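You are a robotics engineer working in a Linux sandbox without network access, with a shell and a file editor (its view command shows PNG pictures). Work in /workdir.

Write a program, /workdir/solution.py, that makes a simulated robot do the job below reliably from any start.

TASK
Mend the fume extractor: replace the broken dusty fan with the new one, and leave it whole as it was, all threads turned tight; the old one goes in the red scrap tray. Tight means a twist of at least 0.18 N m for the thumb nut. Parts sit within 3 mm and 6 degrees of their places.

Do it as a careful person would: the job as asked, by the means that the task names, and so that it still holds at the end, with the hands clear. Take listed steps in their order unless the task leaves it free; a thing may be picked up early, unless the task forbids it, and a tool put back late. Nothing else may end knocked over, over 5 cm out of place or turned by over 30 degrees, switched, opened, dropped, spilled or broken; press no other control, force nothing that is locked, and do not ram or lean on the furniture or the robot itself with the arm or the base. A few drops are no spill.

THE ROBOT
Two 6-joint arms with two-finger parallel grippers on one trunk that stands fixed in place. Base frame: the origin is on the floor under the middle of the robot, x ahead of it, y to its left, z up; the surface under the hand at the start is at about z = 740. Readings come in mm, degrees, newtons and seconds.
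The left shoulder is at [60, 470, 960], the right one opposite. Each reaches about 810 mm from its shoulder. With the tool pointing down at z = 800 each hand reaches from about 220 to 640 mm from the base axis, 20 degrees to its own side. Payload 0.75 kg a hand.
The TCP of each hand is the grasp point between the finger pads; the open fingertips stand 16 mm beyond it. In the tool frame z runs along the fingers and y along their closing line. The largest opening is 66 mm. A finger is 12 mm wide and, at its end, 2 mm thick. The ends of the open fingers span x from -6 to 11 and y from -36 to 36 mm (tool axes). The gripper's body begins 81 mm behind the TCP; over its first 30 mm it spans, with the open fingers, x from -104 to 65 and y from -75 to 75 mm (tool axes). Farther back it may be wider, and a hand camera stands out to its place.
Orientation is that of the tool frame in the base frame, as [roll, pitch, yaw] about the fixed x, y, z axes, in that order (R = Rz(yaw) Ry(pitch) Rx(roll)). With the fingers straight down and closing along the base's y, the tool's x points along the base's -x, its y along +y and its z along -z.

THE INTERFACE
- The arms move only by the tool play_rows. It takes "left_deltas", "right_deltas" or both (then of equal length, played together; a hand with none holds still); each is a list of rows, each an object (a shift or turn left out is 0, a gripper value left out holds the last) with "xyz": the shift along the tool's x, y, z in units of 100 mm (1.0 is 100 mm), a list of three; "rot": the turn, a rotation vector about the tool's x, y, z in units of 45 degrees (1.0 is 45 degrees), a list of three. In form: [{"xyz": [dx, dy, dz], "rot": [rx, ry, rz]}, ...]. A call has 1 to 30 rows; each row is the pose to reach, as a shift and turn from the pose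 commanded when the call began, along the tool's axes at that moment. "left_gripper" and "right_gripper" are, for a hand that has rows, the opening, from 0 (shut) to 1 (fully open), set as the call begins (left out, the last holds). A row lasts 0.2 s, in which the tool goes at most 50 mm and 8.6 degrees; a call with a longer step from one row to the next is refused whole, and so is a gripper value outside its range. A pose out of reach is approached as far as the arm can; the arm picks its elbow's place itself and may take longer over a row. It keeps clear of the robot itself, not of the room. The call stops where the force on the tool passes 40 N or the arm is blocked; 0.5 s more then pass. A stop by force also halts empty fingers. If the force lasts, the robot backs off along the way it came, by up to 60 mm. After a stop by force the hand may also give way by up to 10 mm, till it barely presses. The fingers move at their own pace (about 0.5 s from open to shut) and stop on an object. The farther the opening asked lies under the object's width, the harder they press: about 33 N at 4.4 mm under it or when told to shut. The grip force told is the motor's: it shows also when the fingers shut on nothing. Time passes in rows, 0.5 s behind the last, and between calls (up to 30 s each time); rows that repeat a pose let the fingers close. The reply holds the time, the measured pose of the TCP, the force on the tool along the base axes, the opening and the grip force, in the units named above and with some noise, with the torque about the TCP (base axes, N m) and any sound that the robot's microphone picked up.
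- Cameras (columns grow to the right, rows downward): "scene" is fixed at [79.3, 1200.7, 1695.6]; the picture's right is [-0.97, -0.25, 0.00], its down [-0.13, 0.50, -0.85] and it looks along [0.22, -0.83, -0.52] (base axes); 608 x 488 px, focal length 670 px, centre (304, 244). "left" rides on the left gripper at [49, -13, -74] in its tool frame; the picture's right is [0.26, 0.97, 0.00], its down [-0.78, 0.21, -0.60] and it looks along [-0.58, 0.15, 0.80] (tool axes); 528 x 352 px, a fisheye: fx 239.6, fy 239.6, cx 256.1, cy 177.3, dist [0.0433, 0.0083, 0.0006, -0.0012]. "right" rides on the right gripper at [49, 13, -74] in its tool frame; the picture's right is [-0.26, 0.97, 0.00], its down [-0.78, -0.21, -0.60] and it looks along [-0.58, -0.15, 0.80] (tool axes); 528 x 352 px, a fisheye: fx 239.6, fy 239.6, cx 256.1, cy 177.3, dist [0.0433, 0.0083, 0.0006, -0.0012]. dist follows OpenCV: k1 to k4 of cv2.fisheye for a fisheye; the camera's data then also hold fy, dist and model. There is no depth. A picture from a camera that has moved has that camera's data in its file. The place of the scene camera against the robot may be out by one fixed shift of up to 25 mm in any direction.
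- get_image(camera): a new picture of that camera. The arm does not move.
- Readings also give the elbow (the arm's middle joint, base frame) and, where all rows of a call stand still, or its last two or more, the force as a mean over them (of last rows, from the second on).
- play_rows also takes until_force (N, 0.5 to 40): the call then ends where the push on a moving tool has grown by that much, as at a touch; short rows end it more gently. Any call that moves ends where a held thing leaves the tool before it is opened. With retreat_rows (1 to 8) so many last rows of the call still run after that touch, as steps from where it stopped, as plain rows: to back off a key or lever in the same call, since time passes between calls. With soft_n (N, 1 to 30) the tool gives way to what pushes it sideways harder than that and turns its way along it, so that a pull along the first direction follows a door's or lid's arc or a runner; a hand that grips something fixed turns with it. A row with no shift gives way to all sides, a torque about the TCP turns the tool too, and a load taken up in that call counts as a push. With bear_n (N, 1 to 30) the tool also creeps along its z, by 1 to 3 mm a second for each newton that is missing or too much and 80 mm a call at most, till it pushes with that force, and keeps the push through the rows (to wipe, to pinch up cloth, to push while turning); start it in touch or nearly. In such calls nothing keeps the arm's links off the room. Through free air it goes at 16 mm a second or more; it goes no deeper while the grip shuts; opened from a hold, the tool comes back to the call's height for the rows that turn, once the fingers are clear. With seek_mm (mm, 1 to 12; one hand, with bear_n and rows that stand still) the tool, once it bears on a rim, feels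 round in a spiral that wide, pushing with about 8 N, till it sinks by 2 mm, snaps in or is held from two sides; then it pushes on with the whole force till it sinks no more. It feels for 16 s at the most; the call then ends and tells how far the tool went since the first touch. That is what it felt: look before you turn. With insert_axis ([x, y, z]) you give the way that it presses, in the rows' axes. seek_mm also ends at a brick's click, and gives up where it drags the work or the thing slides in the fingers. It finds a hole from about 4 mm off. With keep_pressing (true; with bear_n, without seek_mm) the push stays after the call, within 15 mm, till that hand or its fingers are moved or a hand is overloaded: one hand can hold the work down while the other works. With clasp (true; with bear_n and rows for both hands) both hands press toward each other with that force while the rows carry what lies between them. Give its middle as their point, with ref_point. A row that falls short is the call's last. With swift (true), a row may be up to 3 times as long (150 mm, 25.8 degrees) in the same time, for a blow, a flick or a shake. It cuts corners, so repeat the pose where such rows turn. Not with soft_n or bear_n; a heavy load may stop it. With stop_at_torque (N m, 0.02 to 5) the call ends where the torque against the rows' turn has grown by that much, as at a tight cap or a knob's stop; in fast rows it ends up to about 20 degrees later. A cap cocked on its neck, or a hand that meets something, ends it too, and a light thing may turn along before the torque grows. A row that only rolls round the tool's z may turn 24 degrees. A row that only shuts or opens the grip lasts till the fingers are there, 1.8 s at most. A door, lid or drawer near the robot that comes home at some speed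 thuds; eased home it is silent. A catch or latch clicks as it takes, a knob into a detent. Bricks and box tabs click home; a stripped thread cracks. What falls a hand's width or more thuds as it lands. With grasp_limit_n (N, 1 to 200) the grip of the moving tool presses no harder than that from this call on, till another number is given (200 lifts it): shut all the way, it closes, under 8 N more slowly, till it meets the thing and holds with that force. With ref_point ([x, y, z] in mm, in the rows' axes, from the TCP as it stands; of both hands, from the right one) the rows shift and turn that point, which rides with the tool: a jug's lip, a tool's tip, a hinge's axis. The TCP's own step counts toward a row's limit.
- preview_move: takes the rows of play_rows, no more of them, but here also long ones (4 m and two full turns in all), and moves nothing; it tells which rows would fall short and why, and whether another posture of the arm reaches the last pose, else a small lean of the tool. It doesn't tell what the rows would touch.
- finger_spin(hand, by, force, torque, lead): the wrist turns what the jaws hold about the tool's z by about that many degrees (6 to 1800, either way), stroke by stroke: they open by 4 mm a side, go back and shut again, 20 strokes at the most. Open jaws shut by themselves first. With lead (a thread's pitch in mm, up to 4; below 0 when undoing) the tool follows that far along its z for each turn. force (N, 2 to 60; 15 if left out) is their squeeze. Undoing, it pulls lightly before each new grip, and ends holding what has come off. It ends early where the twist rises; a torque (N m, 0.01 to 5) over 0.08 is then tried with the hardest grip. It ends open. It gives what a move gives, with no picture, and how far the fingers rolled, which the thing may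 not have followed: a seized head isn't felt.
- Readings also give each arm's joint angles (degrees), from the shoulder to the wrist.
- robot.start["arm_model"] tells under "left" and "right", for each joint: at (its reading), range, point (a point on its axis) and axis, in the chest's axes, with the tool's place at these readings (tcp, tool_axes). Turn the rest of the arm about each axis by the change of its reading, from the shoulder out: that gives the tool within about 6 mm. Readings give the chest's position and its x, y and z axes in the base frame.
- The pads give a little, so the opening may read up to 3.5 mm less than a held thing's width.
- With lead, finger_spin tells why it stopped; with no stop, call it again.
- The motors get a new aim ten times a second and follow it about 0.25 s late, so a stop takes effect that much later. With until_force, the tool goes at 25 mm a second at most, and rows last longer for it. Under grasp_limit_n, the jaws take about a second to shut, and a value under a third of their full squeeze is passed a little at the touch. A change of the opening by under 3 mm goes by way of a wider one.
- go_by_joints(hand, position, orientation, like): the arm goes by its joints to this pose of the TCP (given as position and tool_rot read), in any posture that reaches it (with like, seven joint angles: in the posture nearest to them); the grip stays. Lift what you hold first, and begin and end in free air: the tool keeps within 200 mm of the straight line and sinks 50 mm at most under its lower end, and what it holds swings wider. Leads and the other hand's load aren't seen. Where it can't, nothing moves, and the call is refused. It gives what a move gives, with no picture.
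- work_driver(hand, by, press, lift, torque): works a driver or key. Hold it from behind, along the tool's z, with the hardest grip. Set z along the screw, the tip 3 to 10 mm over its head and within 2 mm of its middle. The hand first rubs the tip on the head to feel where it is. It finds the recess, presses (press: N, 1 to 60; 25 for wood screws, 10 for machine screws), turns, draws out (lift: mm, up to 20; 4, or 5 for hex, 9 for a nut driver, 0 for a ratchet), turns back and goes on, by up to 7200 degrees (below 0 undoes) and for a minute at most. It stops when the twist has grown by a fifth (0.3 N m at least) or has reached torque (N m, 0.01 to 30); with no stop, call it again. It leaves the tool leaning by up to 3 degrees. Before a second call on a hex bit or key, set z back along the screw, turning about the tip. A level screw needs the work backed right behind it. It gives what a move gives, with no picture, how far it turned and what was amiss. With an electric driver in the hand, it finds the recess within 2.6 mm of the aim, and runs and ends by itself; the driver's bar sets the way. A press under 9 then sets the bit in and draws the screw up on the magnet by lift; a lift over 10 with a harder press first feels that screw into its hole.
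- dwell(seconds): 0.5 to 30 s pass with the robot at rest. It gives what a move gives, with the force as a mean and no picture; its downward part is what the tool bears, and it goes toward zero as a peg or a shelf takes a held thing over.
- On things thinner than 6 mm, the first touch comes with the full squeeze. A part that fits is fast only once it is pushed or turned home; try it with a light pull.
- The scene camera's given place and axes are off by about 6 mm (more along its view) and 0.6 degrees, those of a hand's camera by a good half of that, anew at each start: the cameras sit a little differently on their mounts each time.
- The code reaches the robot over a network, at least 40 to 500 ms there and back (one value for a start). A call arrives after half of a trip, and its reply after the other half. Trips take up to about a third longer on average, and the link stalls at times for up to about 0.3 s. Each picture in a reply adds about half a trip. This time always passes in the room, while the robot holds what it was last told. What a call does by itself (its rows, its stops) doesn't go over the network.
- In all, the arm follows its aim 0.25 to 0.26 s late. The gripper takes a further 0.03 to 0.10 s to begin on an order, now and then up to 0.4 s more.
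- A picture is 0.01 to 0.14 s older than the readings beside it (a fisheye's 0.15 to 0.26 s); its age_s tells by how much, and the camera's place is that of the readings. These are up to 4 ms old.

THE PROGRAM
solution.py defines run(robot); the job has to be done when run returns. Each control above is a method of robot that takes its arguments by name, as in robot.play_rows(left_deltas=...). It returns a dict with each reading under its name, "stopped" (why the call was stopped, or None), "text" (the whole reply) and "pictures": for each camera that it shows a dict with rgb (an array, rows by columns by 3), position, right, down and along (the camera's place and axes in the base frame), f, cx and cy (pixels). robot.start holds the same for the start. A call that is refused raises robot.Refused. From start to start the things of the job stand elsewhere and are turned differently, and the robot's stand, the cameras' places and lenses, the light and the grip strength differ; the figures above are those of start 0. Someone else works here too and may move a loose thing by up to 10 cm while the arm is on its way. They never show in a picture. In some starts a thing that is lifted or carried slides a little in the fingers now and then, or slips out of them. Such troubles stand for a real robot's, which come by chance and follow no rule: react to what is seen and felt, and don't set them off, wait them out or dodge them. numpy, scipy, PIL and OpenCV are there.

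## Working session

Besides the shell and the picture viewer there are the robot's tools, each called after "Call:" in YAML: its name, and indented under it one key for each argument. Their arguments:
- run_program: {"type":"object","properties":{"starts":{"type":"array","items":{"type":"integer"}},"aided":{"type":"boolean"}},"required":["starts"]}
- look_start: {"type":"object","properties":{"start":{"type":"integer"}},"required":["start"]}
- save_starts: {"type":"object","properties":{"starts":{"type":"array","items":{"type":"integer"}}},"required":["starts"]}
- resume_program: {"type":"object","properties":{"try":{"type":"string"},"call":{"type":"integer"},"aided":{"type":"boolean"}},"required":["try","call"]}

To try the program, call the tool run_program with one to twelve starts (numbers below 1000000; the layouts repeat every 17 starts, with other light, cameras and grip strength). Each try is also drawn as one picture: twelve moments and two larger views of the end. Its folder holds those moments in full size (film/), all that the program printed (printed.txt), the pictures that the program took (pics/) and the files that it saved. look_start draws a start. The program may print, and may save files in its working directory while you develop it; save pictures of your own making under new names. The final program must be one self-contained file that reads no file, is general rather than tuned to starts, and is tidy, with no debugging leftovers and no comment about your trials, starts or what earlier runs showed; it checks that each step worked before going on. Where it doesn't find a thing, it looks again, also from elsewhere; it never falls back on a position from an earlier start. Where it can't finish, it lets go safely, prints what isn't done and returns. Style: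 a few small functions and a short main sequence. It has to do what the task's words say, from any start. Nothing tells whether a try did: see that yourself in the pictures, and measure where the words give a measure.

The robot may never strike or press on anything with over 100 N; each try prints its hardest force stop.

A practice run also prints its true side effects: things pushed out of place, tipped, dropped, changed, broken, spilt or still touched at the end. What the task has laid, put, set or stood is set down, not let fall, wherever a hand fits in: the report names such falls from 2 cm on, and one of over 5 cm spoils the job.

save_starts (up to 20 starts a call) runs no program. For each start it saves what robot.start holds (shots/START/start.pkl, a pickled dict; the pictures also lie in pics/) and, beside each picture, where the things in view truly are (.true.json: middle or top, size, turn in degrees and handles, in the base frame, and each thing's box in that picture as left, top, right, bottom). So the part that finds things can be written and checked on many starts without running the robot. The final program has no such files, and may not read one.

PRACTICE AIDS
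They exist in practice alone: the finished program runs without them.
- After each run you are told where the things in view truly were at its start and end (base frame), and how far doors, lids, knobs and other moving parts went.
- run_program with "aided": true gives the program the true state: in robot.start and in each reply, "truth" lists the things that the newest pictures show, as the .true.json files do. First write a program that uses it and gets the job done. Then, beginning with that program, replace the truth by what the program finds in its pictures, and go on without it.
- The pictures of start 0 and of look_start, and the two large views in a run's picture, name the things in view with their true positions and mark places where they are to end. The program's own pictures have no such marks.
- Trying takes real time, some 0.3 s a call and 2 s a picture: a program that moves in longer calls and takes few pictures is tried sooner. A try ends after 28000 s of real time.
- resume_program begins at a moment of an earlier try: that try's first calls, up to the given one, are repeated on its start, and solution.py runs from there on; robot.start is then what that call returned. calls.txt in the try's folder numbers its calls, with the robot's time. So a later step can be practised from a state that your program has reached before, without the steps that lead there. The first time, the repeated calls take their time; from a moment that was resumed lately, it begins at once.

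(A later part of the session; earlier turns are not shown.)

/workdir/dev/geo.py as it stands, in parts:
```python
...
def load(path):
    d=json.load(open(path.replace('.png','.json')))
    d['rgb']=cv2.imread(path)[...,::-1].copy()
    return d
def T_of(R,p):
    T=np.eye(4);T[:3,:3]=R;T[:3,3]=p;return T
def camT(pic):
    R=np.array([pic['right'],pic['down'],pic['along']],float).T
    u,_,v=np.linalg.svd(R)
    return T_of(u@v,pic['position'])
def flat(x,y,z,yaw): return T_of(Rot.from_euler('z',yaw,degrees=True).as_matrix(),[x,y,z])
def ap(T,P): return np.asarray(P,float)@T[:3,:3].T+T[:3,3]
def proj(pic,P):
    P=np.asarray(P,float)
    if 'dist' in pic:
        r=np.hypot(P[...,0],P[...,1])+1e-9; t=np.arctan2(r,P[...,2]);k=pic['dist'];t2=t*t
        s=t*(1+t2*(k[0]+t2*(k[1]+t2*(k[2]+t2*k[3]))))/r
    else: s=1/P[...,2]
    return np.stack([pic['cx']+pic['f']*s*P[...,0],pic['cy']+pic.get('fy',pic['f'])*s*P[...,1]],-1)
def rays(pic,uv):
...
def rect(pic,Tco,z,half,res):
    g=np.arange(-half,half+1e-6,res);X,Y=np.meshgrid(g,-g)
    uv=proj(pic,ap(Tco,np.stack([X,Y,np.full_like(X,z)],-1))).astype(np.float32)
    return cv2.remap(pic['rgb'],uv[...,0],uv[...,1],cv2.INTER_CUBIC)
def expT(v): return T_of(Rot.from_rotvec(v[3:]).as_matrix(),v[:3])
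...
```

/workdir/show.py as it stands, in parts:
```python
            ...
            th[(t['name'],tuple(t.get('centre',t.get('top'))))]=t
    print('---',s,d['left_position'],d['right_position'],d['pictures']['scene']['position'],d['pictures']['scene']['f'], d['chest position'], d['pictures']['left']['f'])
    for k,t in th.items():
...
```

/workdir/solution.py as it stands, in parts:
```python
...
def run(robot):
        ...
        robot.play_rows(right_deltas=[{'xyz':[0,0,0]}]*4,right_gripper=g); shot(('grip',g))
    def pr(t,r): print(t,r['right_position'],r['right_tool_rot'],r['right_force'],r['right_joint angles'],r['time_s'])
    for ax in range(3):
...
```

```bash
cd /workdir/dev; cat >> geo.py <<'E'

from scipy.ndimage import map_coordinates
def seg(a,b,pol,step=4.,trim=1.5):
    a,b=np.array(a,float),np.array(b,float);L=np.linalg.norm(b-a);d=(b-a)/L
    n=max(1,int(round((L-2*trim)/step)));t=trim+(np.arange(n)+.5)/n*(L-2*trim)
    return np.c_[a+t[:,None]*d,np.tile([d[1],-d[0],0],(n,1)),np.tile(d,(n,1)),np.full(n,pol)]
def box(x,y,z,w,h,pol,step=4.,trim=1.5):
    c=[(x-w/2,y-h/2,z),(x+w/2,y-h/2,z),(x+w/2,y+h/2,z),(x-w/2,y+h/2,z)]
    return np.vstack([seg(c[i],c[(i+1)%4],pol,step,trim) for i in range(4)])
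def ring(x,y,z,r,pol,n=24):
    a=np.arange(n)*2*np.pi/n;c,s=np.cos(a),np.sin(a);o=0*a
    return np.c_[x+r*c,y+r*s,z+o,c,s,o,-s,c,o,o+pol]
GR=np.vstack([box(x,y,0,4,32,1) for x in np.arange(-45,46,9) for y in(-32,32)]+[box(0,0,0,142,122,0)])
def gray(pic): return pic['rgb'].astype(np.float32).mean(2)
def finger_mask(pic):
    g=cv2.GaussianBlur(gray(pic),(0,0),1)
    m=(g<55).astype(np.uint8)
    m=cv2.morphologyEx(m,cv2.MORPH_OPEN,np.ones((9,9),np.uint8))
    return cv2.dilate(m,np.ones((11,11),np.uint8))>0
def edges(pic,img,T,M,L,mask):
    P=ap(T,M[:,:3]);uv=proj(pic,P)
    t=proj(pic,P+.1*M[:,6:9]@T[:3,:3].T)-uv;o=proj(pic,P+.1*M[:,3:6]@T[:3,:3].T)-uv
    n=np.c_[t[:,1],-t[:,0]];n/=np.linalg.norm(n,axis=1,keepdims=True);n*=np.sign((n*o).sum(1))[:,None]
    s=np.arange(-L-1,L+1.01,.5)
    q=uv[:,None]+s[None,:,None]*n[:,None]
    prof=map_coordinates(img,[q[...,1],q[...,0]],order=1,mode='nearest')
    g=prof[:,2:]-prof[:,:-2];s=s[1:-1]
    g=np.where(M[:,9:10]==0,np.abs(g),g*M[:,9:10])
    k=np.argmax(g[:,1:-1]*np.exp(-.5*(s[1:-1]/(1.2*L))**2),1)+1;i=np.arange(len(k))
    a,b,c=g[i,k-1],g[i,k],g[i,k+1]
    off=s[k]+.5*np.clip(.5*(a-c)/np.minimum(a-2*b+c,-1e-6),-1,1)
    h,w=img.shape
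    ok=(uv[:,0]>3)&(uv[:,0]<w-4)&(uv[:,1]>3)&(uv[:,1]<h-4)
    ok&=~mask[np.clip(uv[:,1],0,h-1).astype(int),np.clip(uv[:,0],0,w-1).astype(int)]
    good=ok&(b>4)&(b>=a)&(b>=c)
    return uv+off[:,None]*n,n,good,ok
def fit(pic,T,M,Ls=(4,3,2,2),mask=None,img=None,bias=True):
    if img is None: img=cv2.GaussianBlur(gray(pic),(0,0),.7)
    if mask is None: mask=finger_mask(pic)
    for L in Ls:
        e,n,g,ok=edges(pic,img,T,M,L,mask)
        if g.sum()<20:return T,0,9,0
        b=0
        for it in range(4):
            f=lambda v:((proj(pic,ap(T@expT(v),M[g,:3]))-e[g])*n[g]).sum(1)
            r=f(np.zeros(6))+b*M[g,9];J=np.array([(f(v*1e-4)+b*M[g,9]-r)/1e-4 for v in np.eye(6)]+[M[g,9]]).T
            w=1/(1+(r/(.15*L))**2)
            d=-np.linalg.solve(J.T@(J*w[:,None])+np.diag([1e-3]*3+[10]*3+[1 if bias else 1e9]),J.T@(w*r))
            T=T@expT(d[:6]);b+=d[6]
    return T,(np.abs(r)<.7).sum()/ok.sum(),np.median(np.abs(r)),b
def draw(pic,T,M,sc=2,im=None,col=(255,0,0)):
    if im is None: im=cv2.resize(pic['rgb'],None,fx=sc,fy=sc,interpolation=cv2.INTER_CUBIC)
    for u,v in (proj(pic,ap(T,M[:,:3]))+.5)*sc-.5: cv2.circle(im,(int(round(u)),int(round(v))),1,col,-1)
    return im
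def toolT(r,h='right'): return T_of(Rot.from_euler('xyz',r[h+'_tool_rot'],degrees=True).as_matrix(),r[h+'_position'])
def gtemplate(res):
    g=np.arange(-60,60.1,res);X,Y=np.meshgrid(g,-g)
    t=~((np.abs(X)<48)&(np.abs((X+4.5)%9-4.5)<2)&(np.abs(np.abs(Y)-32)<16))&(np.hypot(X,Y)>12)
    return t.astype(np.float32)
def coarse(pic,T):
    im=rect(pic,T,0,90,1).astype(np.float32).mean(2)
    s=cv2.matchTemplate(im,gtemplate(1),cv2.TM_CCOEFF_NORMED)
    out=[]
    for k in range(6):
        y,x=np.unravel_index(s.argmax(),s.shape);out.append(T@flat(x-30,30-y,0,0));s[max(0,y-5):y+6,max(0,x-5):x+6]=-1
    return out
E
cat > m2.py <<'E'
from geo import *
import sys
np.set_printoptions(precision=2,suppress=True,linewidth=200)
out={}
for s in (0,1,5):
    L=pickle.load(open(f'../runs/003_start{s}/log.pkl','rb'));out[s]=[]
    for k,(tag,r,pic,H) in enumerate(L):
        W=flat(*H['centre'][:2],821,H['yaw'])
        T0=np.linalg.inv(camT(pic))@W
        T,q,m,b=max((fit(pic,T,GR,(5,4,4,3,2,2)) for T in coarse(pic,T0)),key=lambda a:a[1])
        C=W@np.linalg.inv(T);Tt=toolT(r);X=np.linalg.inv(Tt)@camT(pic);Tr=C@np.linalg.inv(X)
        out[s].append((r,pic,T,q,W))
        if s==0 or k<25 and s==1: print(s,k,tag[-1] if tag[0]!='step' else tag[1:],'q %.2f %.2f b %.2f'%(q,m,b),Tr[:3,3]-Tt[:3,3],Rot.from_matrix(Tr[:3,:3]@Tt[:3,:3].T).as_rotvec(degrees=True))
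pickle.dump(out,open('fits.pkl','wb'))
print(X)
E
python3 m2.py
```

```text
0 0 0 q 0.77 0.15 b -0.24 [-0.59 -3.86  1.33] [3.34 2.32 0.07]
0 1 0 q 0.79 0.13 b -0.17 [ 0.41 -4.56  1.28] [3.78 2.59 0.57]
0 2 0 q 0.73 0.13 b -0.30 [-0.82 -3.97  1.25] [ 3.25  2.54 -0.25]
0 3 0 q 0.87 0.11 b -0.29 [-1.42 -3.62  1.64] [3.43 2.3  0.73]
0 4 0 q 0.72 0.14 b -0.18 [ 0.04 -4.15  1.05] [ 3.22  2.38 -0.15]
0 5 45 q 0.82 0.11 b -0.20 [ 0.86 -3.73  1.23] [3.26 2.64 0.06]
0 6 45 q 0.87 0.11 b -0.20 [ 0.94 -4.49  2.04] [3.47 2.54 0.83]
0 7 45 q 0.82 0.09 b -0.18 [ 0.53 -3.49  0.95] [ 3.21  2.56 -0.25]
0 8 45 q 0.85 0.11 b -0.24 [ 0.29 -3.68  1.63] [3.5  2.68 0.86]
0 9 45 q 0.83 0.11 b -0.13 [ 1.08 -3.83  1.42] [ 3.15  2.6  -0.08]
0 10 90 q 0.82 0.08 b -0.14 [ 1.51 -2.56  1.5 ] [ 3.03  2.79 -0.08]
0 11 90 q 0.85 0.13 b -0.18 [ 1.74 -3.23  1.89] [2.78 2.98 0.45]
0 12 90 q 0.83 0.08 b -0.15 [ 1.41 -2.12  1.2 ] [ 3.12  2.58 -0.26]
0 13 90 q 0.85 0.11 b -0.24 [ 0.84 -2.14  1.55] [3.14 2.88 0.67]
0 14 90 q 0.85 0.08 b -0.12 [ 1.67 -2.73  1.22] [ 2.94  2.65 -0.19]
0 15 -45 q 0.69 0.14 b -0.24 [-1.36 -3.36  1.52] [ 3.34  2.49 -0.18]
0 16 -45 q 0.81 0.12 b -0.18 [-1.07 -3.56  1.54] [3.94 2.25 0.03]
0 17 -45 q 0.66 0.15 b -0.25 [-1.87 -3.35  1.46] [ 3.11  2.48 -0.15]
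0 18 -45 q 0.82 0.14 b -0.29 [-1.77 -3.41  1.89] [3.63 2.6  0.42]
0 19 -45 q 0.70 0.15 b -0.24 [-1.04 -3.38  1.61] [ 3.23  2.38 -0.31]
0 20 -90 q 0.73 0.13 b -0.25 [-1.74 -1.98  1.64] [ 3.2   2.42 -0.22]
0 21 -90 q 0.83 0.10 b -0.16 [-1.55 -1.69  1.47] [ 3.43  2.17 -0.43]
0 22 -90 q 0.69 0.15 b -0.34 [-1.66 -1.92  1.75] [2.93 2.55 0.04]
0 23 -90 q 0.84 0.12 b -0.32 [-2.52 -1.63  1.62] [3.25 2.43 0.4 ]
0 24 -90 q 0.76 0.14 b -0.26 [-1.37 -2.17  1.26] [ 3.02  2.31 -0.39]
0 25 1 q 0.78 0.15 b -0.29 [-0.81 -4.15  1.25] [ 3.32  2.4  -0.06]
0 26 0.75 q 0.75 0.17 b -0.28 [-0.83 -4.09  1.27] [ 3.25  2.39 -0.07]
0 27 0.5 q 0.78 0.15 b -0.30 [-0.87 -4.31  1.24] [ 3.41  2.34 -0.06]
0 28 0.25 q 0.80 0.16 b -0.28 [-0.8  -4.14  1.32] [ 3.42  2.4  -0.1 ]
0 29 0 q 0.76 0.15 b -0.23 [-0.76 -4.03  1.19] [ 3.36  2.45 -0.07]
0 30 1 q 0.78 0.15 b -0.28 [-0.77 -4.09  1.26] [ 3.38  2.4  -0.06]
0 31 (0, 1, 1) q 0.75 0.16 b -0.30 [-0.89 -4.02  1.13] [ 3.31  2.37 -0.06]
0 32 (0, 1, 3) q 0.74 0.14 b -0.30 [-0.66 -3.96  1.21] [ 3.3   2.44 -0.1 ]
0 33 (0, 1, 5) q 0.78 0.14 b -0.28 [-0.67 -4.    1.22] [ 3.36  2.55 -0.19]
0 34 (0, 1, 7) q 0.77 0.13 b -0.28 [-0.8  -3.99  1.28] [ 3.22  2.47 -0.22]
0 35 (0, -1, 1) q 0.73 0.14 b -0.31 [-0.87 -3.96  1.16] [ 3.28  2.5  -0.24]
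0 36 (0, -1, 3) q 0.79 0.14 b -0.29 [-0.72 -4.09  1.21] [ 3.3   2.51 -0.18]
0 37 (0, -1, 5) q 0.75 0.15 b -0.29 [-0.86 -3.98  1.39] [ 3.3   2.44 -0.13]
0 38 (0, -1, 7) q 0.73 0.14 b -0.27 [-0.77 -4.13  1.32] [ 3.36  2.4  -0.06]
0 39 (1, 1, 1) q 0.75 0.16 b -0.29 [-0.6  -4.33  1.43] [ 3.36  2.38 -0.04]
0 40 (1, 1, 3) q 0.74 0.15 b -0.31 [-0.85 -4.08  1.37] [ 3.26  2.4  -0.02]
0 41 (1, 1, 5) q 0.74 0.16 b -0.31 [-0.77 -4.07  1.57] [ 3.28  2.43 -0.  ]
0 42 (1, 1, 7) q 0.75 0.16 b -0.30 [-0.74 -4.11  1.37] [ 3.21  2.46 -0.01]
0 43 (1, -1, 1) q 0.77 0.15 b -0.30 [-0.64 -4.05  1.48] [ 3.19  2.48 -0.01]
0 44 (1, -1, 3) q 0.75 0.16 b -0.31 [-0.65 -4.14  1.34] [ 3.29  2.5  -0.05]
0 45 (1, -1, 5) q 0.74 0.15 b -0.28 [-0.71 -3.87  1.49] [ 3.36  2.5  -0.03]
0 46 (1, -1, 7) q 0.75 0.16 b -0.29 [-0.74 -4.02  1.38] [ 3.37  2.41 -0.07]
0 47 (2, 1, 1) q 0.73 0.17 b -0.26 [-0.62 -4.28  1.26] [ 3.37  2.39 -0.13]
0 48 (2, 1, 3) q 0.72 0.15 b -0.31 [-0.72 -4.11  1.43] [ 3.34  2.43 -0.12]
0 49 (2, 1, 5) q 0.73 0.16 b -0.27 [-1.   -4.17  1.33] [ 3.35  2.35 -0.14]
0 50 (2, 1, 7) q 0.73 0.16 b -0.27 [-0.55 -4.26  1.31] [ 3.25  2.39 -0.17]
0 51 (2, -1, 1) q 0.76 0.17 b -0.27 [-0.52 -4.14  1.28] [ 3.21  2.38 -0.18]
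0 52 (2, -1, 3) q 0.71 0.16 b -0.27 [-0.8  -4.2   1.41] [ 3.33  2.39 -0.15]
0 53 (2, -1, 5) q 0.76 0.17 b -0.28 [-0.87 -4.18  1.33] [ 3.24  2.39 -0.16]
0 54 (2, -1, 7) q 0.74 0.15 b -0.27 [-0.66 -3.98  1.16] [ 3.31  2.44 -0.15]
1 0 0 q 0.78 0.13 b -0.12 [-3.92 -2.    7.99] [-1.23 -0.62  1.74]
1 1 0 q 0.82 0.10 b -0.06 [-4.21 -1.6   7.65] [-1.36 -0.64  1.7 ]
1 2 0 q 0.75 0.14 b -0.19 [-3.58 -2.16  8.17] [-1.08 -0.61  1.84]
1 3 0 q 0.86 0.10 b -0.14 [-3.58 -2.53  8.44] [-1.18 -0.78  1.61]
1 4 0 q 0.83 0.11 b -0.08 [-3.96 -1.88  7.89] [-1.18 -0.53  1.85]
1 5 45 q 0.85 0.09 b -0.02 [-1.41 -5.01  8.07] [-1.13 -0.66  1.83]
1 6 45 q 0.83 0.11 b -0.01 [-2.15 -5.15  8.09] [-0.97 -0.81  1.63]
1 7 45 q 0.88 0.10 b -0.04 [-1.47 -4.97  8.09] [-1.23 -0.82  1.83]
1 8 45 q 0.90 0.09 b -0.07 [-1.48 -5.38  8.23] [-1.18 -0.78  1.58]
1 9 45 q 0.84 0.10 b 0.02 [-1.77 -4.88  7.77] [-1.14 -0.57  1.93]
1 10 90 q 0.91 0.08 b -0.02 [ 2.19 -5.38  7.91] [-1.37 -0.65  1.82]
1 11 90 q 0.94 0.09 b -0.02 [ 1.71 -5.64  8.4 ] [-1.2  -0.8   1.71]
1 12 90 q 0.92 0.07 b -0.03 [ 2.29 -5.3   8.1 ] [-1.35 -0.67  1.8 ]
1 13 90 q 0.89 0.06 b -0.09 [ 2.58 -5.44  8.55] [-1.43 -0.55  1.61]
1 14 90 q 0.91 0.09 b 0.01 [ 2.18 -5.13  7.86] [-1.32 -0.65  1.92]
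1 15 -45 q 0.73 0.16 b -0.13 [-2.76  2.18  7.83] [-1.41 -0.33  1.78]
1 16 -45 q 0.80 0.09 b -0.01 [  5.85 -15.6   11.95] [-6.48 -2.39  1.76]
1 17 -45 q 0.80 0.16 b -0.12 [-3.25  1.86  7.86] [-1.39 -0.8   1.86]
1 18 -45 q 0.89 0.13 b -0.17 [-2.98  1.51  8.3 ] [-1.36 -0.68  1.6 ]
1 19 -45 q 0.74 0.14 b -0.07 [-3.46  2.11  7.7 ] [-1.34 -0.52  1.88]
1 20 -90 q 0.75 0.12 b -0.15 [0.14 4.93 7.75] [-1.63 -0.48  1.91]
1 21 -90 q 0.91 0.10 b -0.08 [0.68 4.89 8.05] [-2.   -0.09  1.91]
1 22 -90 q 0.71 0.14 b -0.22 [0.18 4.77 8.02] [-1.66 -0.58  1.85]
1 23 -90 q 0.86 0.12 b -0.19 [0.86 4.2  8.14] [-1.6  -0.38  1.65]
1 24 -90 q 0.76 0.09 b -0.10 [-0.33  4.78  7.81] [-1.51 -0.53  1.99]
[[ -0.26  -0.78  -0.58  48.94]
 [  0.97  -0.21  -0.15  13.32]
 [ -0.    -0.6    0.8  -73.45]
 [  0.     0.     0.     1.  ]]
```

```bash
cd /workdir/dev; cat > m3.py <<'E'
from geo import *
F=pickle.load(open('fits.pkl','rb'))
ims=[]
for k in (25,27,28):
    r,pic,T,q,W=F[0][k]
    X=np.linalg.inv(toolT(r))@camT(pic);w=r['right_gripper_width']
    p=dict(pic);p['rgb']=(255*(pic['rgb']/255.)**.55).astype(np.uint8)
    M=np.array([[x,s*w/2,z] for s in(1,-1) for x in (-6,0,6) for z in(16,0,-20)])
    im=draw(p,np.linalg.inv(X),M,3)
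    ims.append(im[180:,300:1300]);print(w)
cv2.imwrite('../pics/a.png',np.hstack(ims[:2])[...,::-1])
E
python3 m3.py
```

```text
65.9
33.1
16.7
```

View /workdir/pics/a.png

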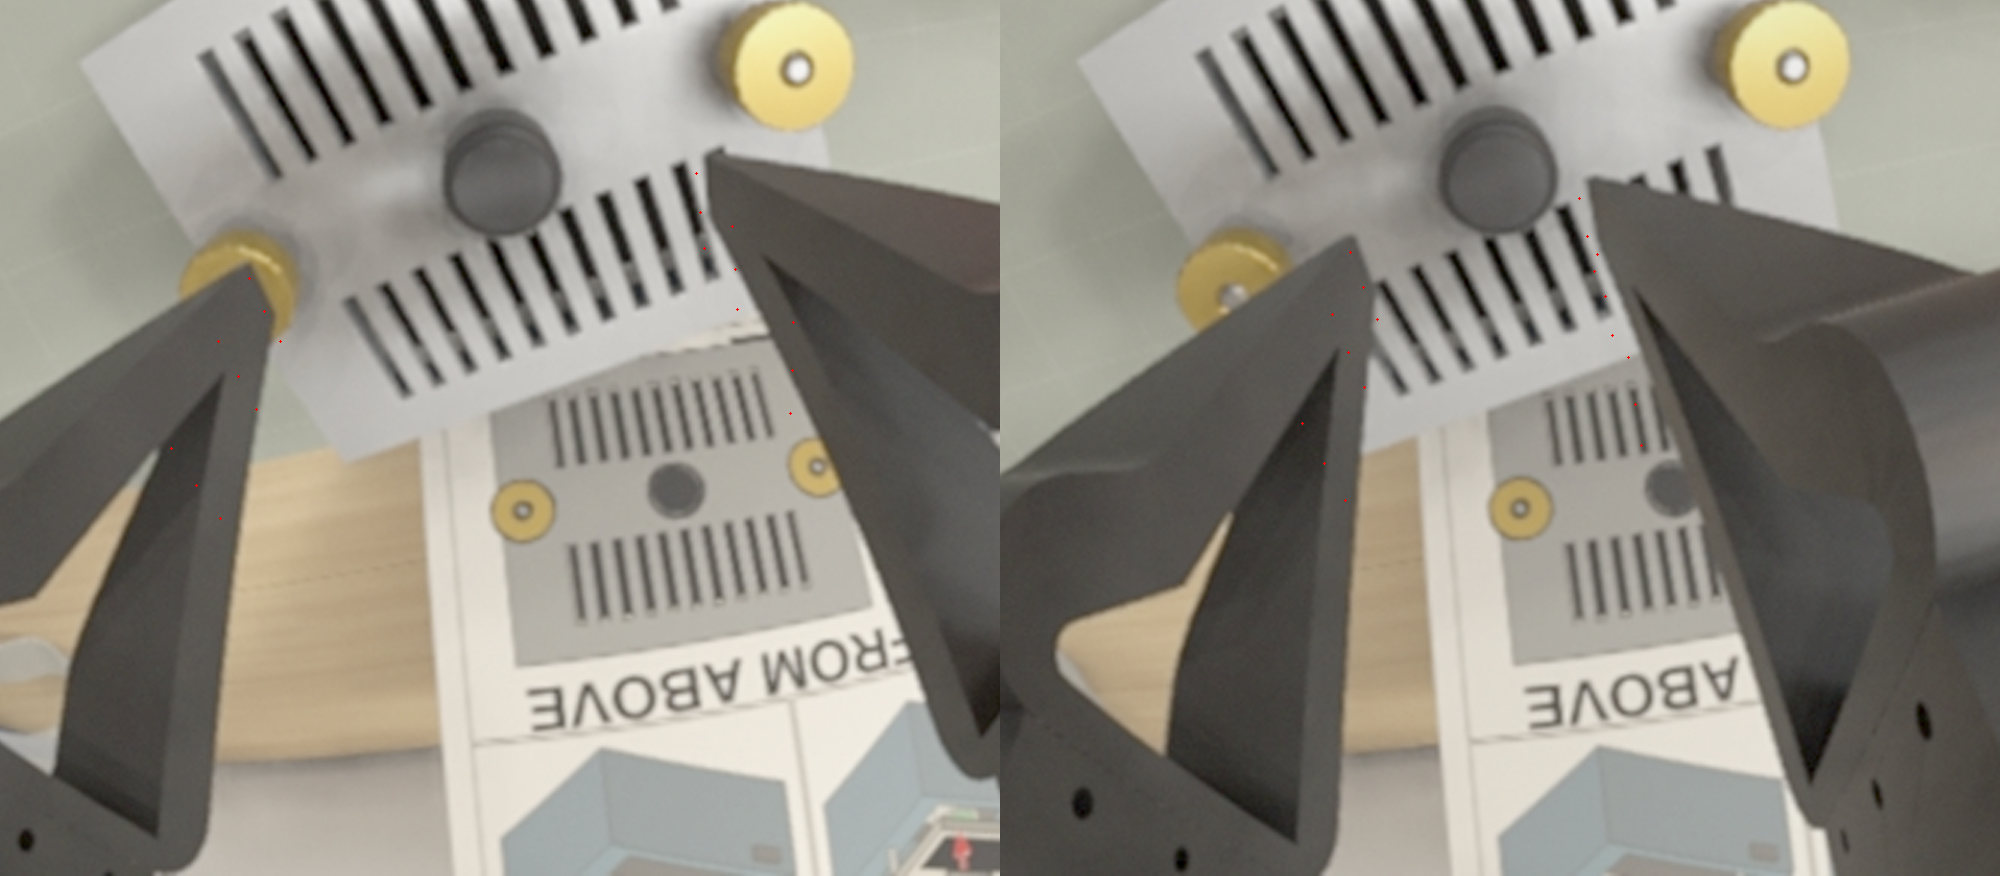

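```bash
cd /workdir/dev; cat > m4.py <<'E'
from geo import *
from scipy.optimize import least_squares
np.set_printoptions(precision=2,suppress=True,linewidth=200)
F=pickle.load(open('fits.pkl','rb'))
def line(a,b,nrm,n):
    a,b=np.array(a,float),np.array(b,float);t=np.linspace(0,1,n)[:,None];d=(b-a)/np.linalg.norm(b-a)
    return np.c_[a+t*(b-a),np.tile(nrm,(n,1)),np.tile(d,(n,1)),np.ones(n)]
def fm(w,p):
    o=[]
    for s in(1,-1):
        o+=[line((p[0],s*w/2,13),(p[1],s*w/2,-40),(0,-s,0),20),line((-4,s*(w/2+p[6]),16),(4,s*(w/2+p[6]),16),(0,-s,0.2),6),line((p[2],s*(w/2+p[3]),14),(p[4],s*(w/2+p[5]),-8),(1,0,0),16)]
    return np.vstack(o)
# yaw-derived offsets
for s in (0,1,5):
    A=[];b=[]
    for r,pic,T,q,W in F[s][:25]:
        Tt=toolT(r);X=np.linalg.inv(Tt)@camT(pic);Tr=W@np.linalg.inv(T)@np.linalg.inv(X)
        d=(Tr[:3,3]-Tt[:3,3])
        if np.linalg.norm(d[:2])>10: continue
        u=Tt[:3,3]-W[:3,3]
        for i in range(2):
            row=np.zeros(10);row[i]=1;row[2:4]=Tt[i,:2];row[4+3*i:7+3*i]=u*.01;A.append(row);b.append(d[i])
    x=np.linalg.lstsq(np.array(A),np.array(b),rcond=None)[0];print(s,x,np.std(np.array(A)@x-b))
r,pic,T,q,W=F[0][25]
X=np.linalg.inv(toolT(r))@camT(pic)
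d=rays(pic,np.array([[(300+248)/3,(180+265)/3],[(300+0)/3,(180+420)/3],[(300+708)/3,(180+152)/3],[(300+1000)/3,(180+205)/3]]))@X[:3,:3].T
for v in d:
    print([X[:3,3]+v*(z-X[2,3])/v[2] for z in (16,0,-10)])
ims=[]
for s in (0,1,5):
  for k in (25,27):
    r,pic,T,q,W=F[s][k]
    X=np.linalg.inv(toolT(r))@camT(pic)
    p=dict(pic);p['rgb']=(255*(pic['rgb']/255.)**.55).astype(np.uint8)
    ims.append(draw(p,np.linalg.inv(X),fm(r['right_gripper_width'],[-6,-6,6,3,16,14,0]),2)[120:,100:1000])
cv2.imwrite('../pics/a.png',np.vstack([np.hstack(ims[i:i+2]) for i in(0,2,4)])[...,::-1])
E
python3 m4.py
```

```text
0 [ 0.6  -2.63  0.26 -1.61  1.24  0.02 -1.19 -1.13 -0.68  0.45] 0.17664044759045622
1 [ 0.74  0.01  4.97 -1.3  -0.66 -1.19  0.64  0.09 -0.36 -0.73] 0.2158338559213902
5 [ 1.32 -2.15  1.09 -1.05 -0.25  0.15  0.08 -0.37 -0.12 -0.33] 0.2529779448715495
[array([  7.9 , -32.01,  16.  ]), array([ 15.23, -24.09,   0.  ]), array([ 19.81, -19.14, -10.  ])]
[array([ -8.64, -96.72,  16.  ]), array([  1.64, -77.24,   0.  ]), array([  8.07, -65.06, -10.  ])]
[array([ 8.64, 35.02, 16.  ]), array([15.84, 30.96,  0.  ]), array([ 20.34,  28.43, -10.  ])]
[array([-8.94, 84.04, 16.  ]), array([ 1.4 , 71.22,  0.  ]), array([  7.86,  63.21, -10.  ])]
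```

View /workdir/pics/a.png

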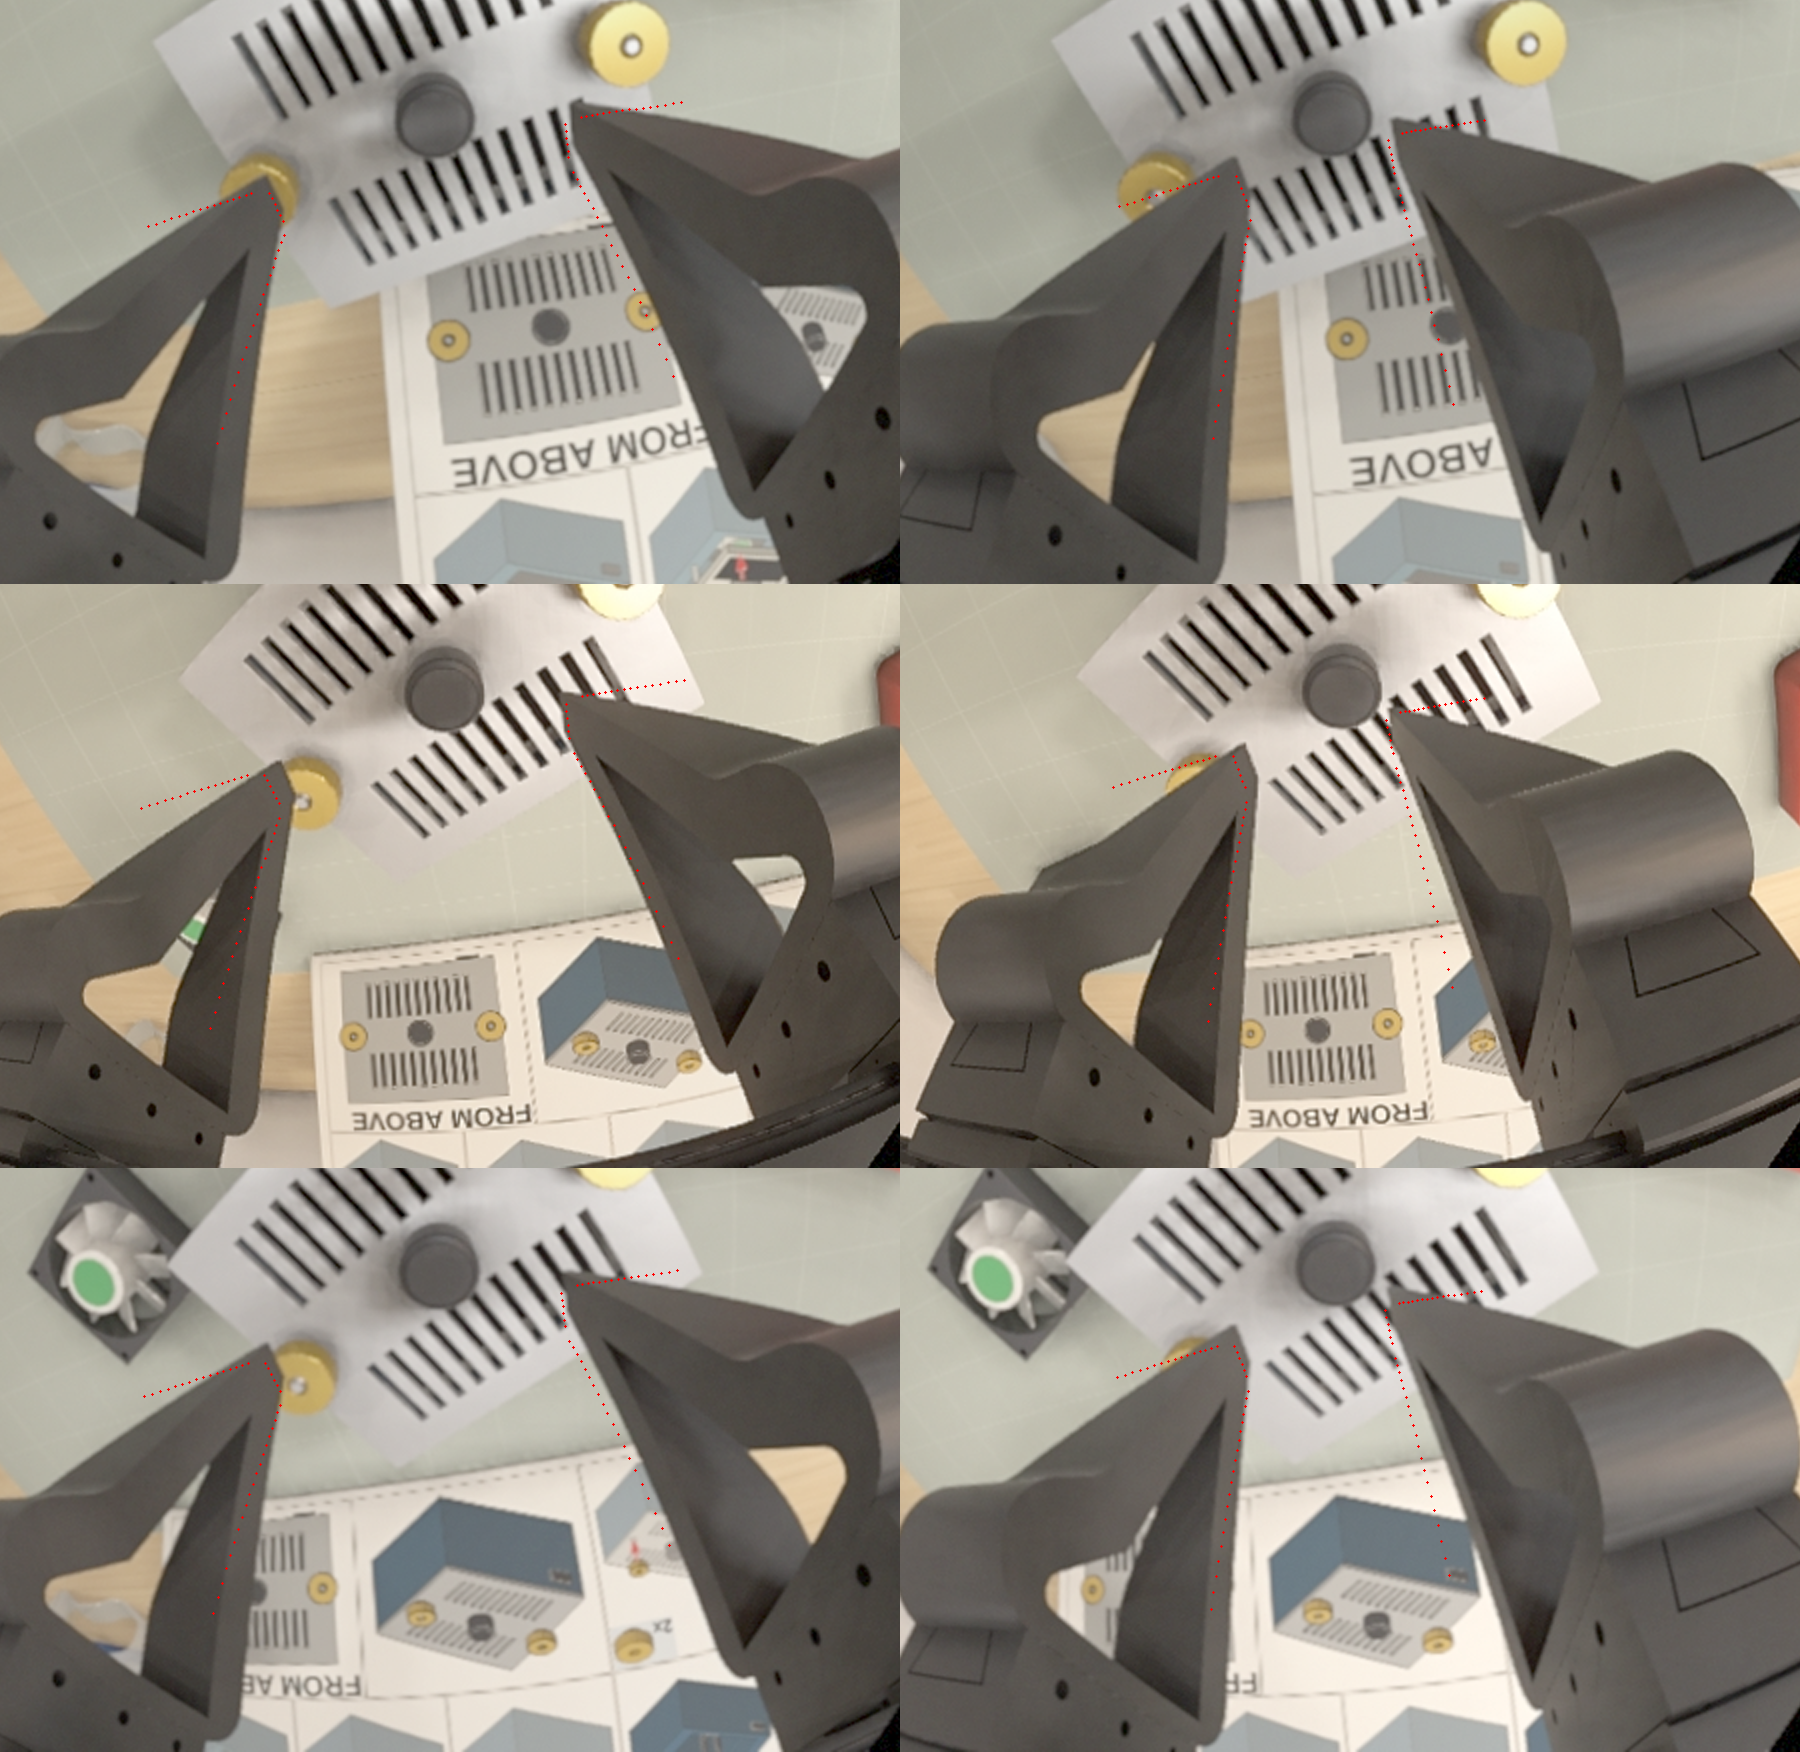

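```bash
cd /workdir/dev; cat > m5.py <<'E'
from geo import *
from scipy.optimize import least_squares
np.set_printoptions(precision=2,suppress=True,linewidth=200)
F=pickle.load(open('fits.pkl','rb'))
def line(a,b,nrm,n):
    a,b=np.array(a,float),np.array(b,float);t=np.linspace(0,1,n)[:,None];d=(b-a)/np.linalg.norm(b-a)
    return np.c_[a+t*(b-a),np.tile(nrm,(n,1)),np.tile(d,(n,1)),np.ones(n)]
def fm(w,p):
    o=[]
    for s in(1,-1):
        o+=[line((p[0],s*(w/2+p[7]),12),(p[1],s*(w/2+p[8]),-40),(0,-s,0),20),line((-3.5,s*(w/2+p[6]),16),(3.5,s*(w/2+p[9]),16),(0,-s,0.2),6),line((p[2],s*(w/2+p[3]),14),(p[4],s*(w/2+p[5]),-8),(1,0,0),16)]
    return np.vstack(o)
# manual init from start 0
r,pic,T,q,W=F[0][25]
X=np.linalg.inv(toolT(r))@camT(pic);X[:2,3]-=[.26,-1.61]
def plane(a,b):
    d=rays(pic,(np.array([a,b])+[300,180])/3)@X[:3,:3].T;n=np.cross(d[0],d[1]);return n,n@X[:3,3]
for nm,a,b in(('A',plane((270,330),(210,830)),plane((715,220),(945,740))),('C',plane((240,268),(0,420)),plane((720,155),(1000,205)))):
    for z in (14,12,-8,-40):
        A=np.array([[a[0][0],-a[0][1]],[b[0][0],b[0][1]]]);print(nm,z,np.linalg.solve(A,[a[1]-a[0][2]*z,b[1]-b[0][2]*z]))
E
python3 m5.py
```

```text
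A 14 [-27.31  46.29]
A 12 [-28.15  46.54]
A -8 [-36.58  49.07]
A -40 [-50.07  53.1 ]
C 14 [ 1.5  57.53]
C 12 [ 1.96 58.27]
C -8 [ 6.59 65.62]
C -40 [14.01 77.39]
```

```bash
cd /workdir/dev; cat >> m5.py <<'E'
print()
for nm,s,a,b in(('A',-1,plane((270,330),(210,830)),plane((375,300),(335,830))),('A',1,plane((715,220),(945,740)),plane((600,260),(800,790))),('C',-1,plane((240,268),(0,420)),plane((345,240),(0,465))),('C',1,plane((720,155),(1000,205)),plane((600,180),(950,272)))):
    for z in (14,-8,-40):
        A=np.array([[a[0][0],s*a[0][1]],[b[0][0],s*b[0][1]]]);print(nm,s,z,np.linalg.solve(A,[a[1]-a[0][2]*z-s*a[0][1]*32.95,b[1]-b[0][2]*z-s*b[0][1]*16.55]))
E
python3 m5.py
```

```text
A 14 [-27.31  46.29]
A 12 [-28.15  46.54]
A -8 [-36.58  49.07]
A -40 [-50.07  53.1 ]
C 14 [ 1.5  57.53]
C 12 [ 1.96 58.27]
C -8 [ 6.59 65.62]
C -40 [14.01 77.39]

A -1 14 [ 0.34 -4.11]
A -1 -8 [-9.59 -0.93]
A -1 -40 [-24.03   3.71]
A 1 14 [4.78 1.  ]
A 1 -8 [-6.48  4.54]
A 1 -40 [-22.86   9.68]
C -1 14 [ 8.42 -2.12]
C -1 -8 [11.3  14.54]
C -1 -40 [15.48 38.76]
C 1 14 [8.85 3.85]
C 1 -8 [13.7  12.64]
C 1 -40 [20.75 25.43]
```

```bash
cd /workdir/dev; cat > m6.py <<'E'
from geo import *
from scipy.optimize import least_squares
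np.set_printoptions(precision=2,suppress=True,linewidth=200)
F=pickle.load(open('fits.pkl','rb'))
def line(a,b,nrm,n):
    a,b=np.array(a,float),np.array(b,float);t=np.linspace(0,1,n)[:,None];d=(b-a)/np.linalg.norm(b-a)
    return np.c_[a+t*(b-a),np.tile(nrm,(n,1)),np.tile(d,(n,1)),np.ones(n)]
def fm(w,p,side):
    o=[]
    for s,q in((-side,p[:12]),(side,p[12:])):
        Y=lambda y:s*(w/2+y)
        o+=[line((q[0],Y(q[1]),10),(q[2],Y(q[3]),-35),(0,-s,0),20),line((-2.5,Y(q[4]),q[5]),(3.5,Y(q[6]),q[7]),(0,-s,0.),6),line((q[8],Y(q[9]),13),(q[10],Y(q[11]),-8),(1,0,0),16)]
    return np.vstack(o)
p0=np.array([-1.5,-3.5,-21.8,3,-1,16,-1,16,8.5,-1.4,11.3,14.5, 2.7,1.6,-20.3,8.9,1,16,1,16,9,4.2,13.7,12.6])
obs=[];X0={};V={}
for s in (0,1,5):
    for k in range(25,29):
        r,pic,T,q,W=F[s][k];obs.append((('r',s),pic,r['right_gripper_width'],1));X0['r',s]=np.linalg.inv(camT(pic))@toolT(r)
V={('r',0):np.array([.26,-1.61,0,0,0,0]),('r',1):np.array([4.97,-1.3,0,0,0,0]),('r',5):np.array([1.09,-1.05,0,0,0,0])}
K={k:v[:2].copy() for k,v in V.items()}
nomask=np.zeros((352,528),bool)
def img(pic): return cv2.GaussianBlur(gray(pic),(0,0),.7)
def bundle(obs,p,Ls):
    keys=sorted({o[0] for o in obs})
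    for L in Ls:
        E=[edges(pic,img(pic),X0[k]@expT(V[k]),fm(w,p,sd),L,nomask) for k,pic,w,sd in obs]
        def f(x):
            out=[(x[:24]-p0)*.02,(x[[5,7,17,19]]-16)*3]
            vs={k:x[24+7*i:31+7*i] for i,k in enumerate(keys)}
            for (k,pic,w,sd),(e,n,g,ok) in zip(obs,E):
                out.append(((proj(pic,ap(X0[k]@expT(vs[k][:6]),fm(w,x[:24],sd)[g,:3]))-e[g])*n[g]).sum(1)+vs[k][6])
            for k in keys:
                v=vs[k];c=expT(v[:6])[:3,:3]@np.linalg.inv(X0[k])[:3,3]-np.linalg.inv(X0[k])[:3,3]
                out+=[(v[:3]+c)*.1,v[3:6]*57*1.,v[6:]*1]
                if k in K: out.append((v[:2]-K[k])*3)
            return np.concatenate(out)
        x=np.concatenate([p]+[np.r_[V[k][:6],0] for k in keys])
        s=least_squares(f,x,loss='soft_l1',f_scale=.3,x_scale='jac',max_nfev=12);p=s.x[:24]
        for i,k in enumerate(keys):V[k]=s.x[24+7*i:30+7*i]
        print(L,np.median(np.abs(s.fun)),p)
    return p
p=bundle(obs[:4],p0,(6,4,2))
def search(pic,X,M):
    im=img(pic);best=None
    for dx in(-5,0,5):
      for dy in(-4,-2,0,2,4):
        for dz in(-4,0,4):
            v=np.array([dx,dy,dz,0,0,0.])
            for L in(6,4,2):
                e,n,g,ok=edges(pic,im,X@expT(v),M,L,nomask)
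                f=lambda u:((proj(pic,ap(X,M[g,:3]+u))-e[g])*n[g]).sum(1)
                r=f(v[:3]);J=np.array([(f(v[:3]+d*1e-3)-r)/1e-3 for d in np.eye(3)]).T;w=1/(1+(r/L*3)**2)
                v[:3]-=np.linalg.solve(J.T@(J*w[:,None])+.1*np.eye(3),J.T@(w*r))
            sc=(np.abs(f(v[:3]))<.8).sum()
            if best is None or sc>best[0]:best=(sc,v)
    return best
for s in(1,5):
    o=[o for o in obs if o[0]==('r',s)][0];b=search(o[1],X0['r',s],fm(o[2],p,1));print(b);V['r',s]=b[1]
p=bundle(obs,p,(4,3,2))
for k in V:print(k,V[k][:3],np.degrees(V[k][3:]))
for s in range(17):
    d=pickle.load(open(f'../shots/{s}/start.pkl','rb'))
    for h,sd in(('right',1),('left',-1)):
        k=(h[0],s)
        if k in V:continue
        pic=d['pictures'][h];X0[k]=np.linalg.inv(camT(pic))@toolT(d,h)
        b=search(pic,X0[k],fm(65.9,p,sd));V[k]=b[1];print(k,b)
        obs.append((k,pic,65.9,sd))
for h in 'lr':print(np.mean([V[k][:3] for k in V if k[0]==h],0),np.std([V[k][:3] for k in V if k[0]==h],0))
pickle.dump((p,V,X0),open('fing.pkl','wb'))
ims=[]
for k,pic,w,sd in obs[2:26:4]:
    q=dict(pic);q['rgb']=(255*(pic['rgb']/255.)**.55).astype(np.uint8)
    ims.append(draw(q,X0[k]@expT(V[k]),fm(w,p,sd),2)[120:,100:1000])
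cv2.imwrite('../pics/a.png',np.vstack([np.hstack(ims[i:i+2]) for i in(0,2,4)])[...,::-1])
E
time python3 m6.py
```

```text
6 0.17046035491187 [ -2.91  -2.85 -21.45   2.57  -2.52  15.99  -2.82  16.02   8.64   0.44  11.46  13.11  -1.04   2.3  -20.59   8.26   0.55  16.02   1.61  15.99   9.25   5.1   13.27  14.71]
4 0.1631756655026488 [ -4.29  -2.08 -20.68   2.24  -2.57  16.    -2.83  16.03   8.16   1.53  12.18  11.09  -2.59   2.81 -20.51   8.23   1.29  16.01   0.87  15.97   9.19   4.97  12.93  15.33]
2 0.11035592320060525 [ -4.52  -1.85 -20.61   2.18  -2.72  16.    -2.85  16.03   8.61   0.84  12.53  10.75  -3.26   2.95 -21.21   8.41   1.42  15.98   0.25  15.99   8.93   5.76  12.93  15.55]
(np.int64(67), array([-6.02, -1.66,  8.88,  0.  ,  0.  ,  0.  ]))
(np.int64(64), array([-0.1 , -1.34,  2.47,  0.  ,  0.  ,  0.  ]))
4 0.1489182516870335 [ -5.47  -1.9  -21.28   2.47  -2.44  15.96  -2.67  16.     7.7   -0.95  11.67   8.99  -4.76   2.96 -21.79   7.62   2.05  16.03  -0.3   16.02   6.97   6.25  11.05  15.49]
3 0.13879858833861503 [ -5.22  -1.93 -21.18   2.35  -2.46  16.01  -2.55  16.01   7.75  -0.92  11.88   8.45  -5.05   2.96 -22.5    7.91   2.4   15.98  -0.36  16.     6.86   6.41  11.04  15.49]
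2 0.13405715522141443 [ -5.34  -1.86 -21.25   2.38  -2.5   16.01  -2.56  16.01   7.67  -0.55  11.84   8.67  -5.33   3.1  -22.14   7.83   2.5   15.98  -0.03  16.     7.02   6.2   11.22  15.29]
('r', 0) [ 1.41 -1.5   1.19] [ 0.04 -0.09 -0.08]
('r', 1) [-4.47 -1.41  8.59] [-0.19  0.13 -0.38]
('r', 5) [ 1.09 -1.04  3.41] [ 0.05  0.01 -0.01]
('l', 0) (np.int64(73), array([-1.02,  1.66, -0.95,  0.  ,  0.  ,  0.  ]))
('l', 1) (np.int64(68), array([-1.12, -0.39, -0.47,  0.  ,  0.  ,  0.  ]))
('r', 2) (np.int64(68), array([-4.14, -2.77, -0.86,  0.  ,  0.  ,  0.  ]))
('l', 2) (np.int64(75), array([ 1.16,  2.67, -2.28,  0.  ,  0.  ,  0.  ]))
('r', 3) (np.int64(68), array([ 2.92, -2.54, -0.43,  0.  ,  0.  ,  0.  ]))
('l', 3) (np.int64(74), array([-3.1 ,  2.19,  3.63,  0.  ,  0.  ,  0.  ]))
('r', 4) (np.int64(69), array([-1.45, -1.41,  2.02,  0.  ,  0.  ,  0.  ]))
('l', 4) (np.int64(77), array([2.45, 0.94, 0.4 , 0.  , 0.  , 0.  ]))
('l', 5) (np.int64(72), array([-0.24,  2.87,  1.06,  0.  ,  0.  ,  0.  ]))
('r', 6) (np.int64(72), array([-2.2 , -2.55,  4.11,  0.  ,  0.  ,  0.  ]))
('l', 6) (np.int64(72), array([ 2.72,  1.73, -3.91,  0.  ,  0.  ,  0.  ]))
('r', 7) (np.int64(68), array([-0.73, -4.38, -1.52,  0.  ,  0.  ,  0.  ]))
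('l', 7) (np.int64(72), array([ 0.17,  1.53, -0.57,  0.  ,  0.  ,  0.  ]))
('r', 8) (np.int64(78), array([-0.52,  0.44, -1.51,  0.  ,  0.  ,  0.  ]))
('l', 8) (np.int64(68), array([-1.97,  3.65,  3.94,  0.  ,  0.  ,  0.  ]))
('r', 9) (np.int64(75), array([ 2.87, -0.67,  1.51,  0.  ,  0.  ,  0.  ]))
('l', 9) (np.int64(74), array([4.28, 2.18, 1.41, 0.  , 0.  , 0.  ]))
('r', 10) (np.int64(69), array([-0.62, -1.24, -0.33,  0.  ,  0.  ,  0.  ]))
('l', 10) (np.int64(66), array([-2.76,  2.7 ,  6.87,  0.  ,  0.  ,  0.  ]))
('r', 11) (np.int64(65), array([0.46, 1.38, 3.11, 0.  , 0.  , 0.  ]))
('l', 11) (np.int64(69), array([ 5.34,  2.12, -2.12,  0.  ,  0.  ,  0.  ]))
('r', 12) (np.int64(71), array([ 1.18, -6.19, -1.5 ,  0.  ,  0.  ,  0.  ]))
('l', 12) (np.int64(69), array([-0.82,  4.39,  1.26,  0.  ,  0.  ,  0.  ]))
('r', 13) (np.int64(73), array([ 1.41, -3.8 , -0.39,  0.  ,  0.  ,  0.  ]))
('l', 13) (np.int64(75), array([ 2.99, -0.14,  7.99,  0.  ,  0.  ,  0.  ]))
('r', 14) (np.int64(65), array([-0.83, -7.59,  0.64,  0.  ,  0.  ,  0.  ]))
('l', 14) (np.int64(72), array([-1.02,  5.09,  5.26,  0.  ,  0.  ,  0.  ]))
('r', 15) (np.int64(73), array([-3.37, -5.73,  8.09,  0.  ,  0.  ,  0.  ]))
('l', 15) (np.int64(73), array([-0.5 ,  0.63,  5.88,  0.  ,  0.  ,  0.  ]))
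('r', 16) (np.int64(71), array([ 4.05, -5.  ,  0.64,  0.  ,  0.  ,  0.  ]))
('l', 16) (np.int64(67), array([-1.84,  1.12,  0.59,  0.  ,  0.  ,  0.  ]))
[0.28 2.06 1.65] [2.4  1.42 3.32]
[-0.17 -2.71  1.57] [2.38 2.36 2.99]
real	0m9.549s
user	0m11.492s
sys	0m0.196s
```

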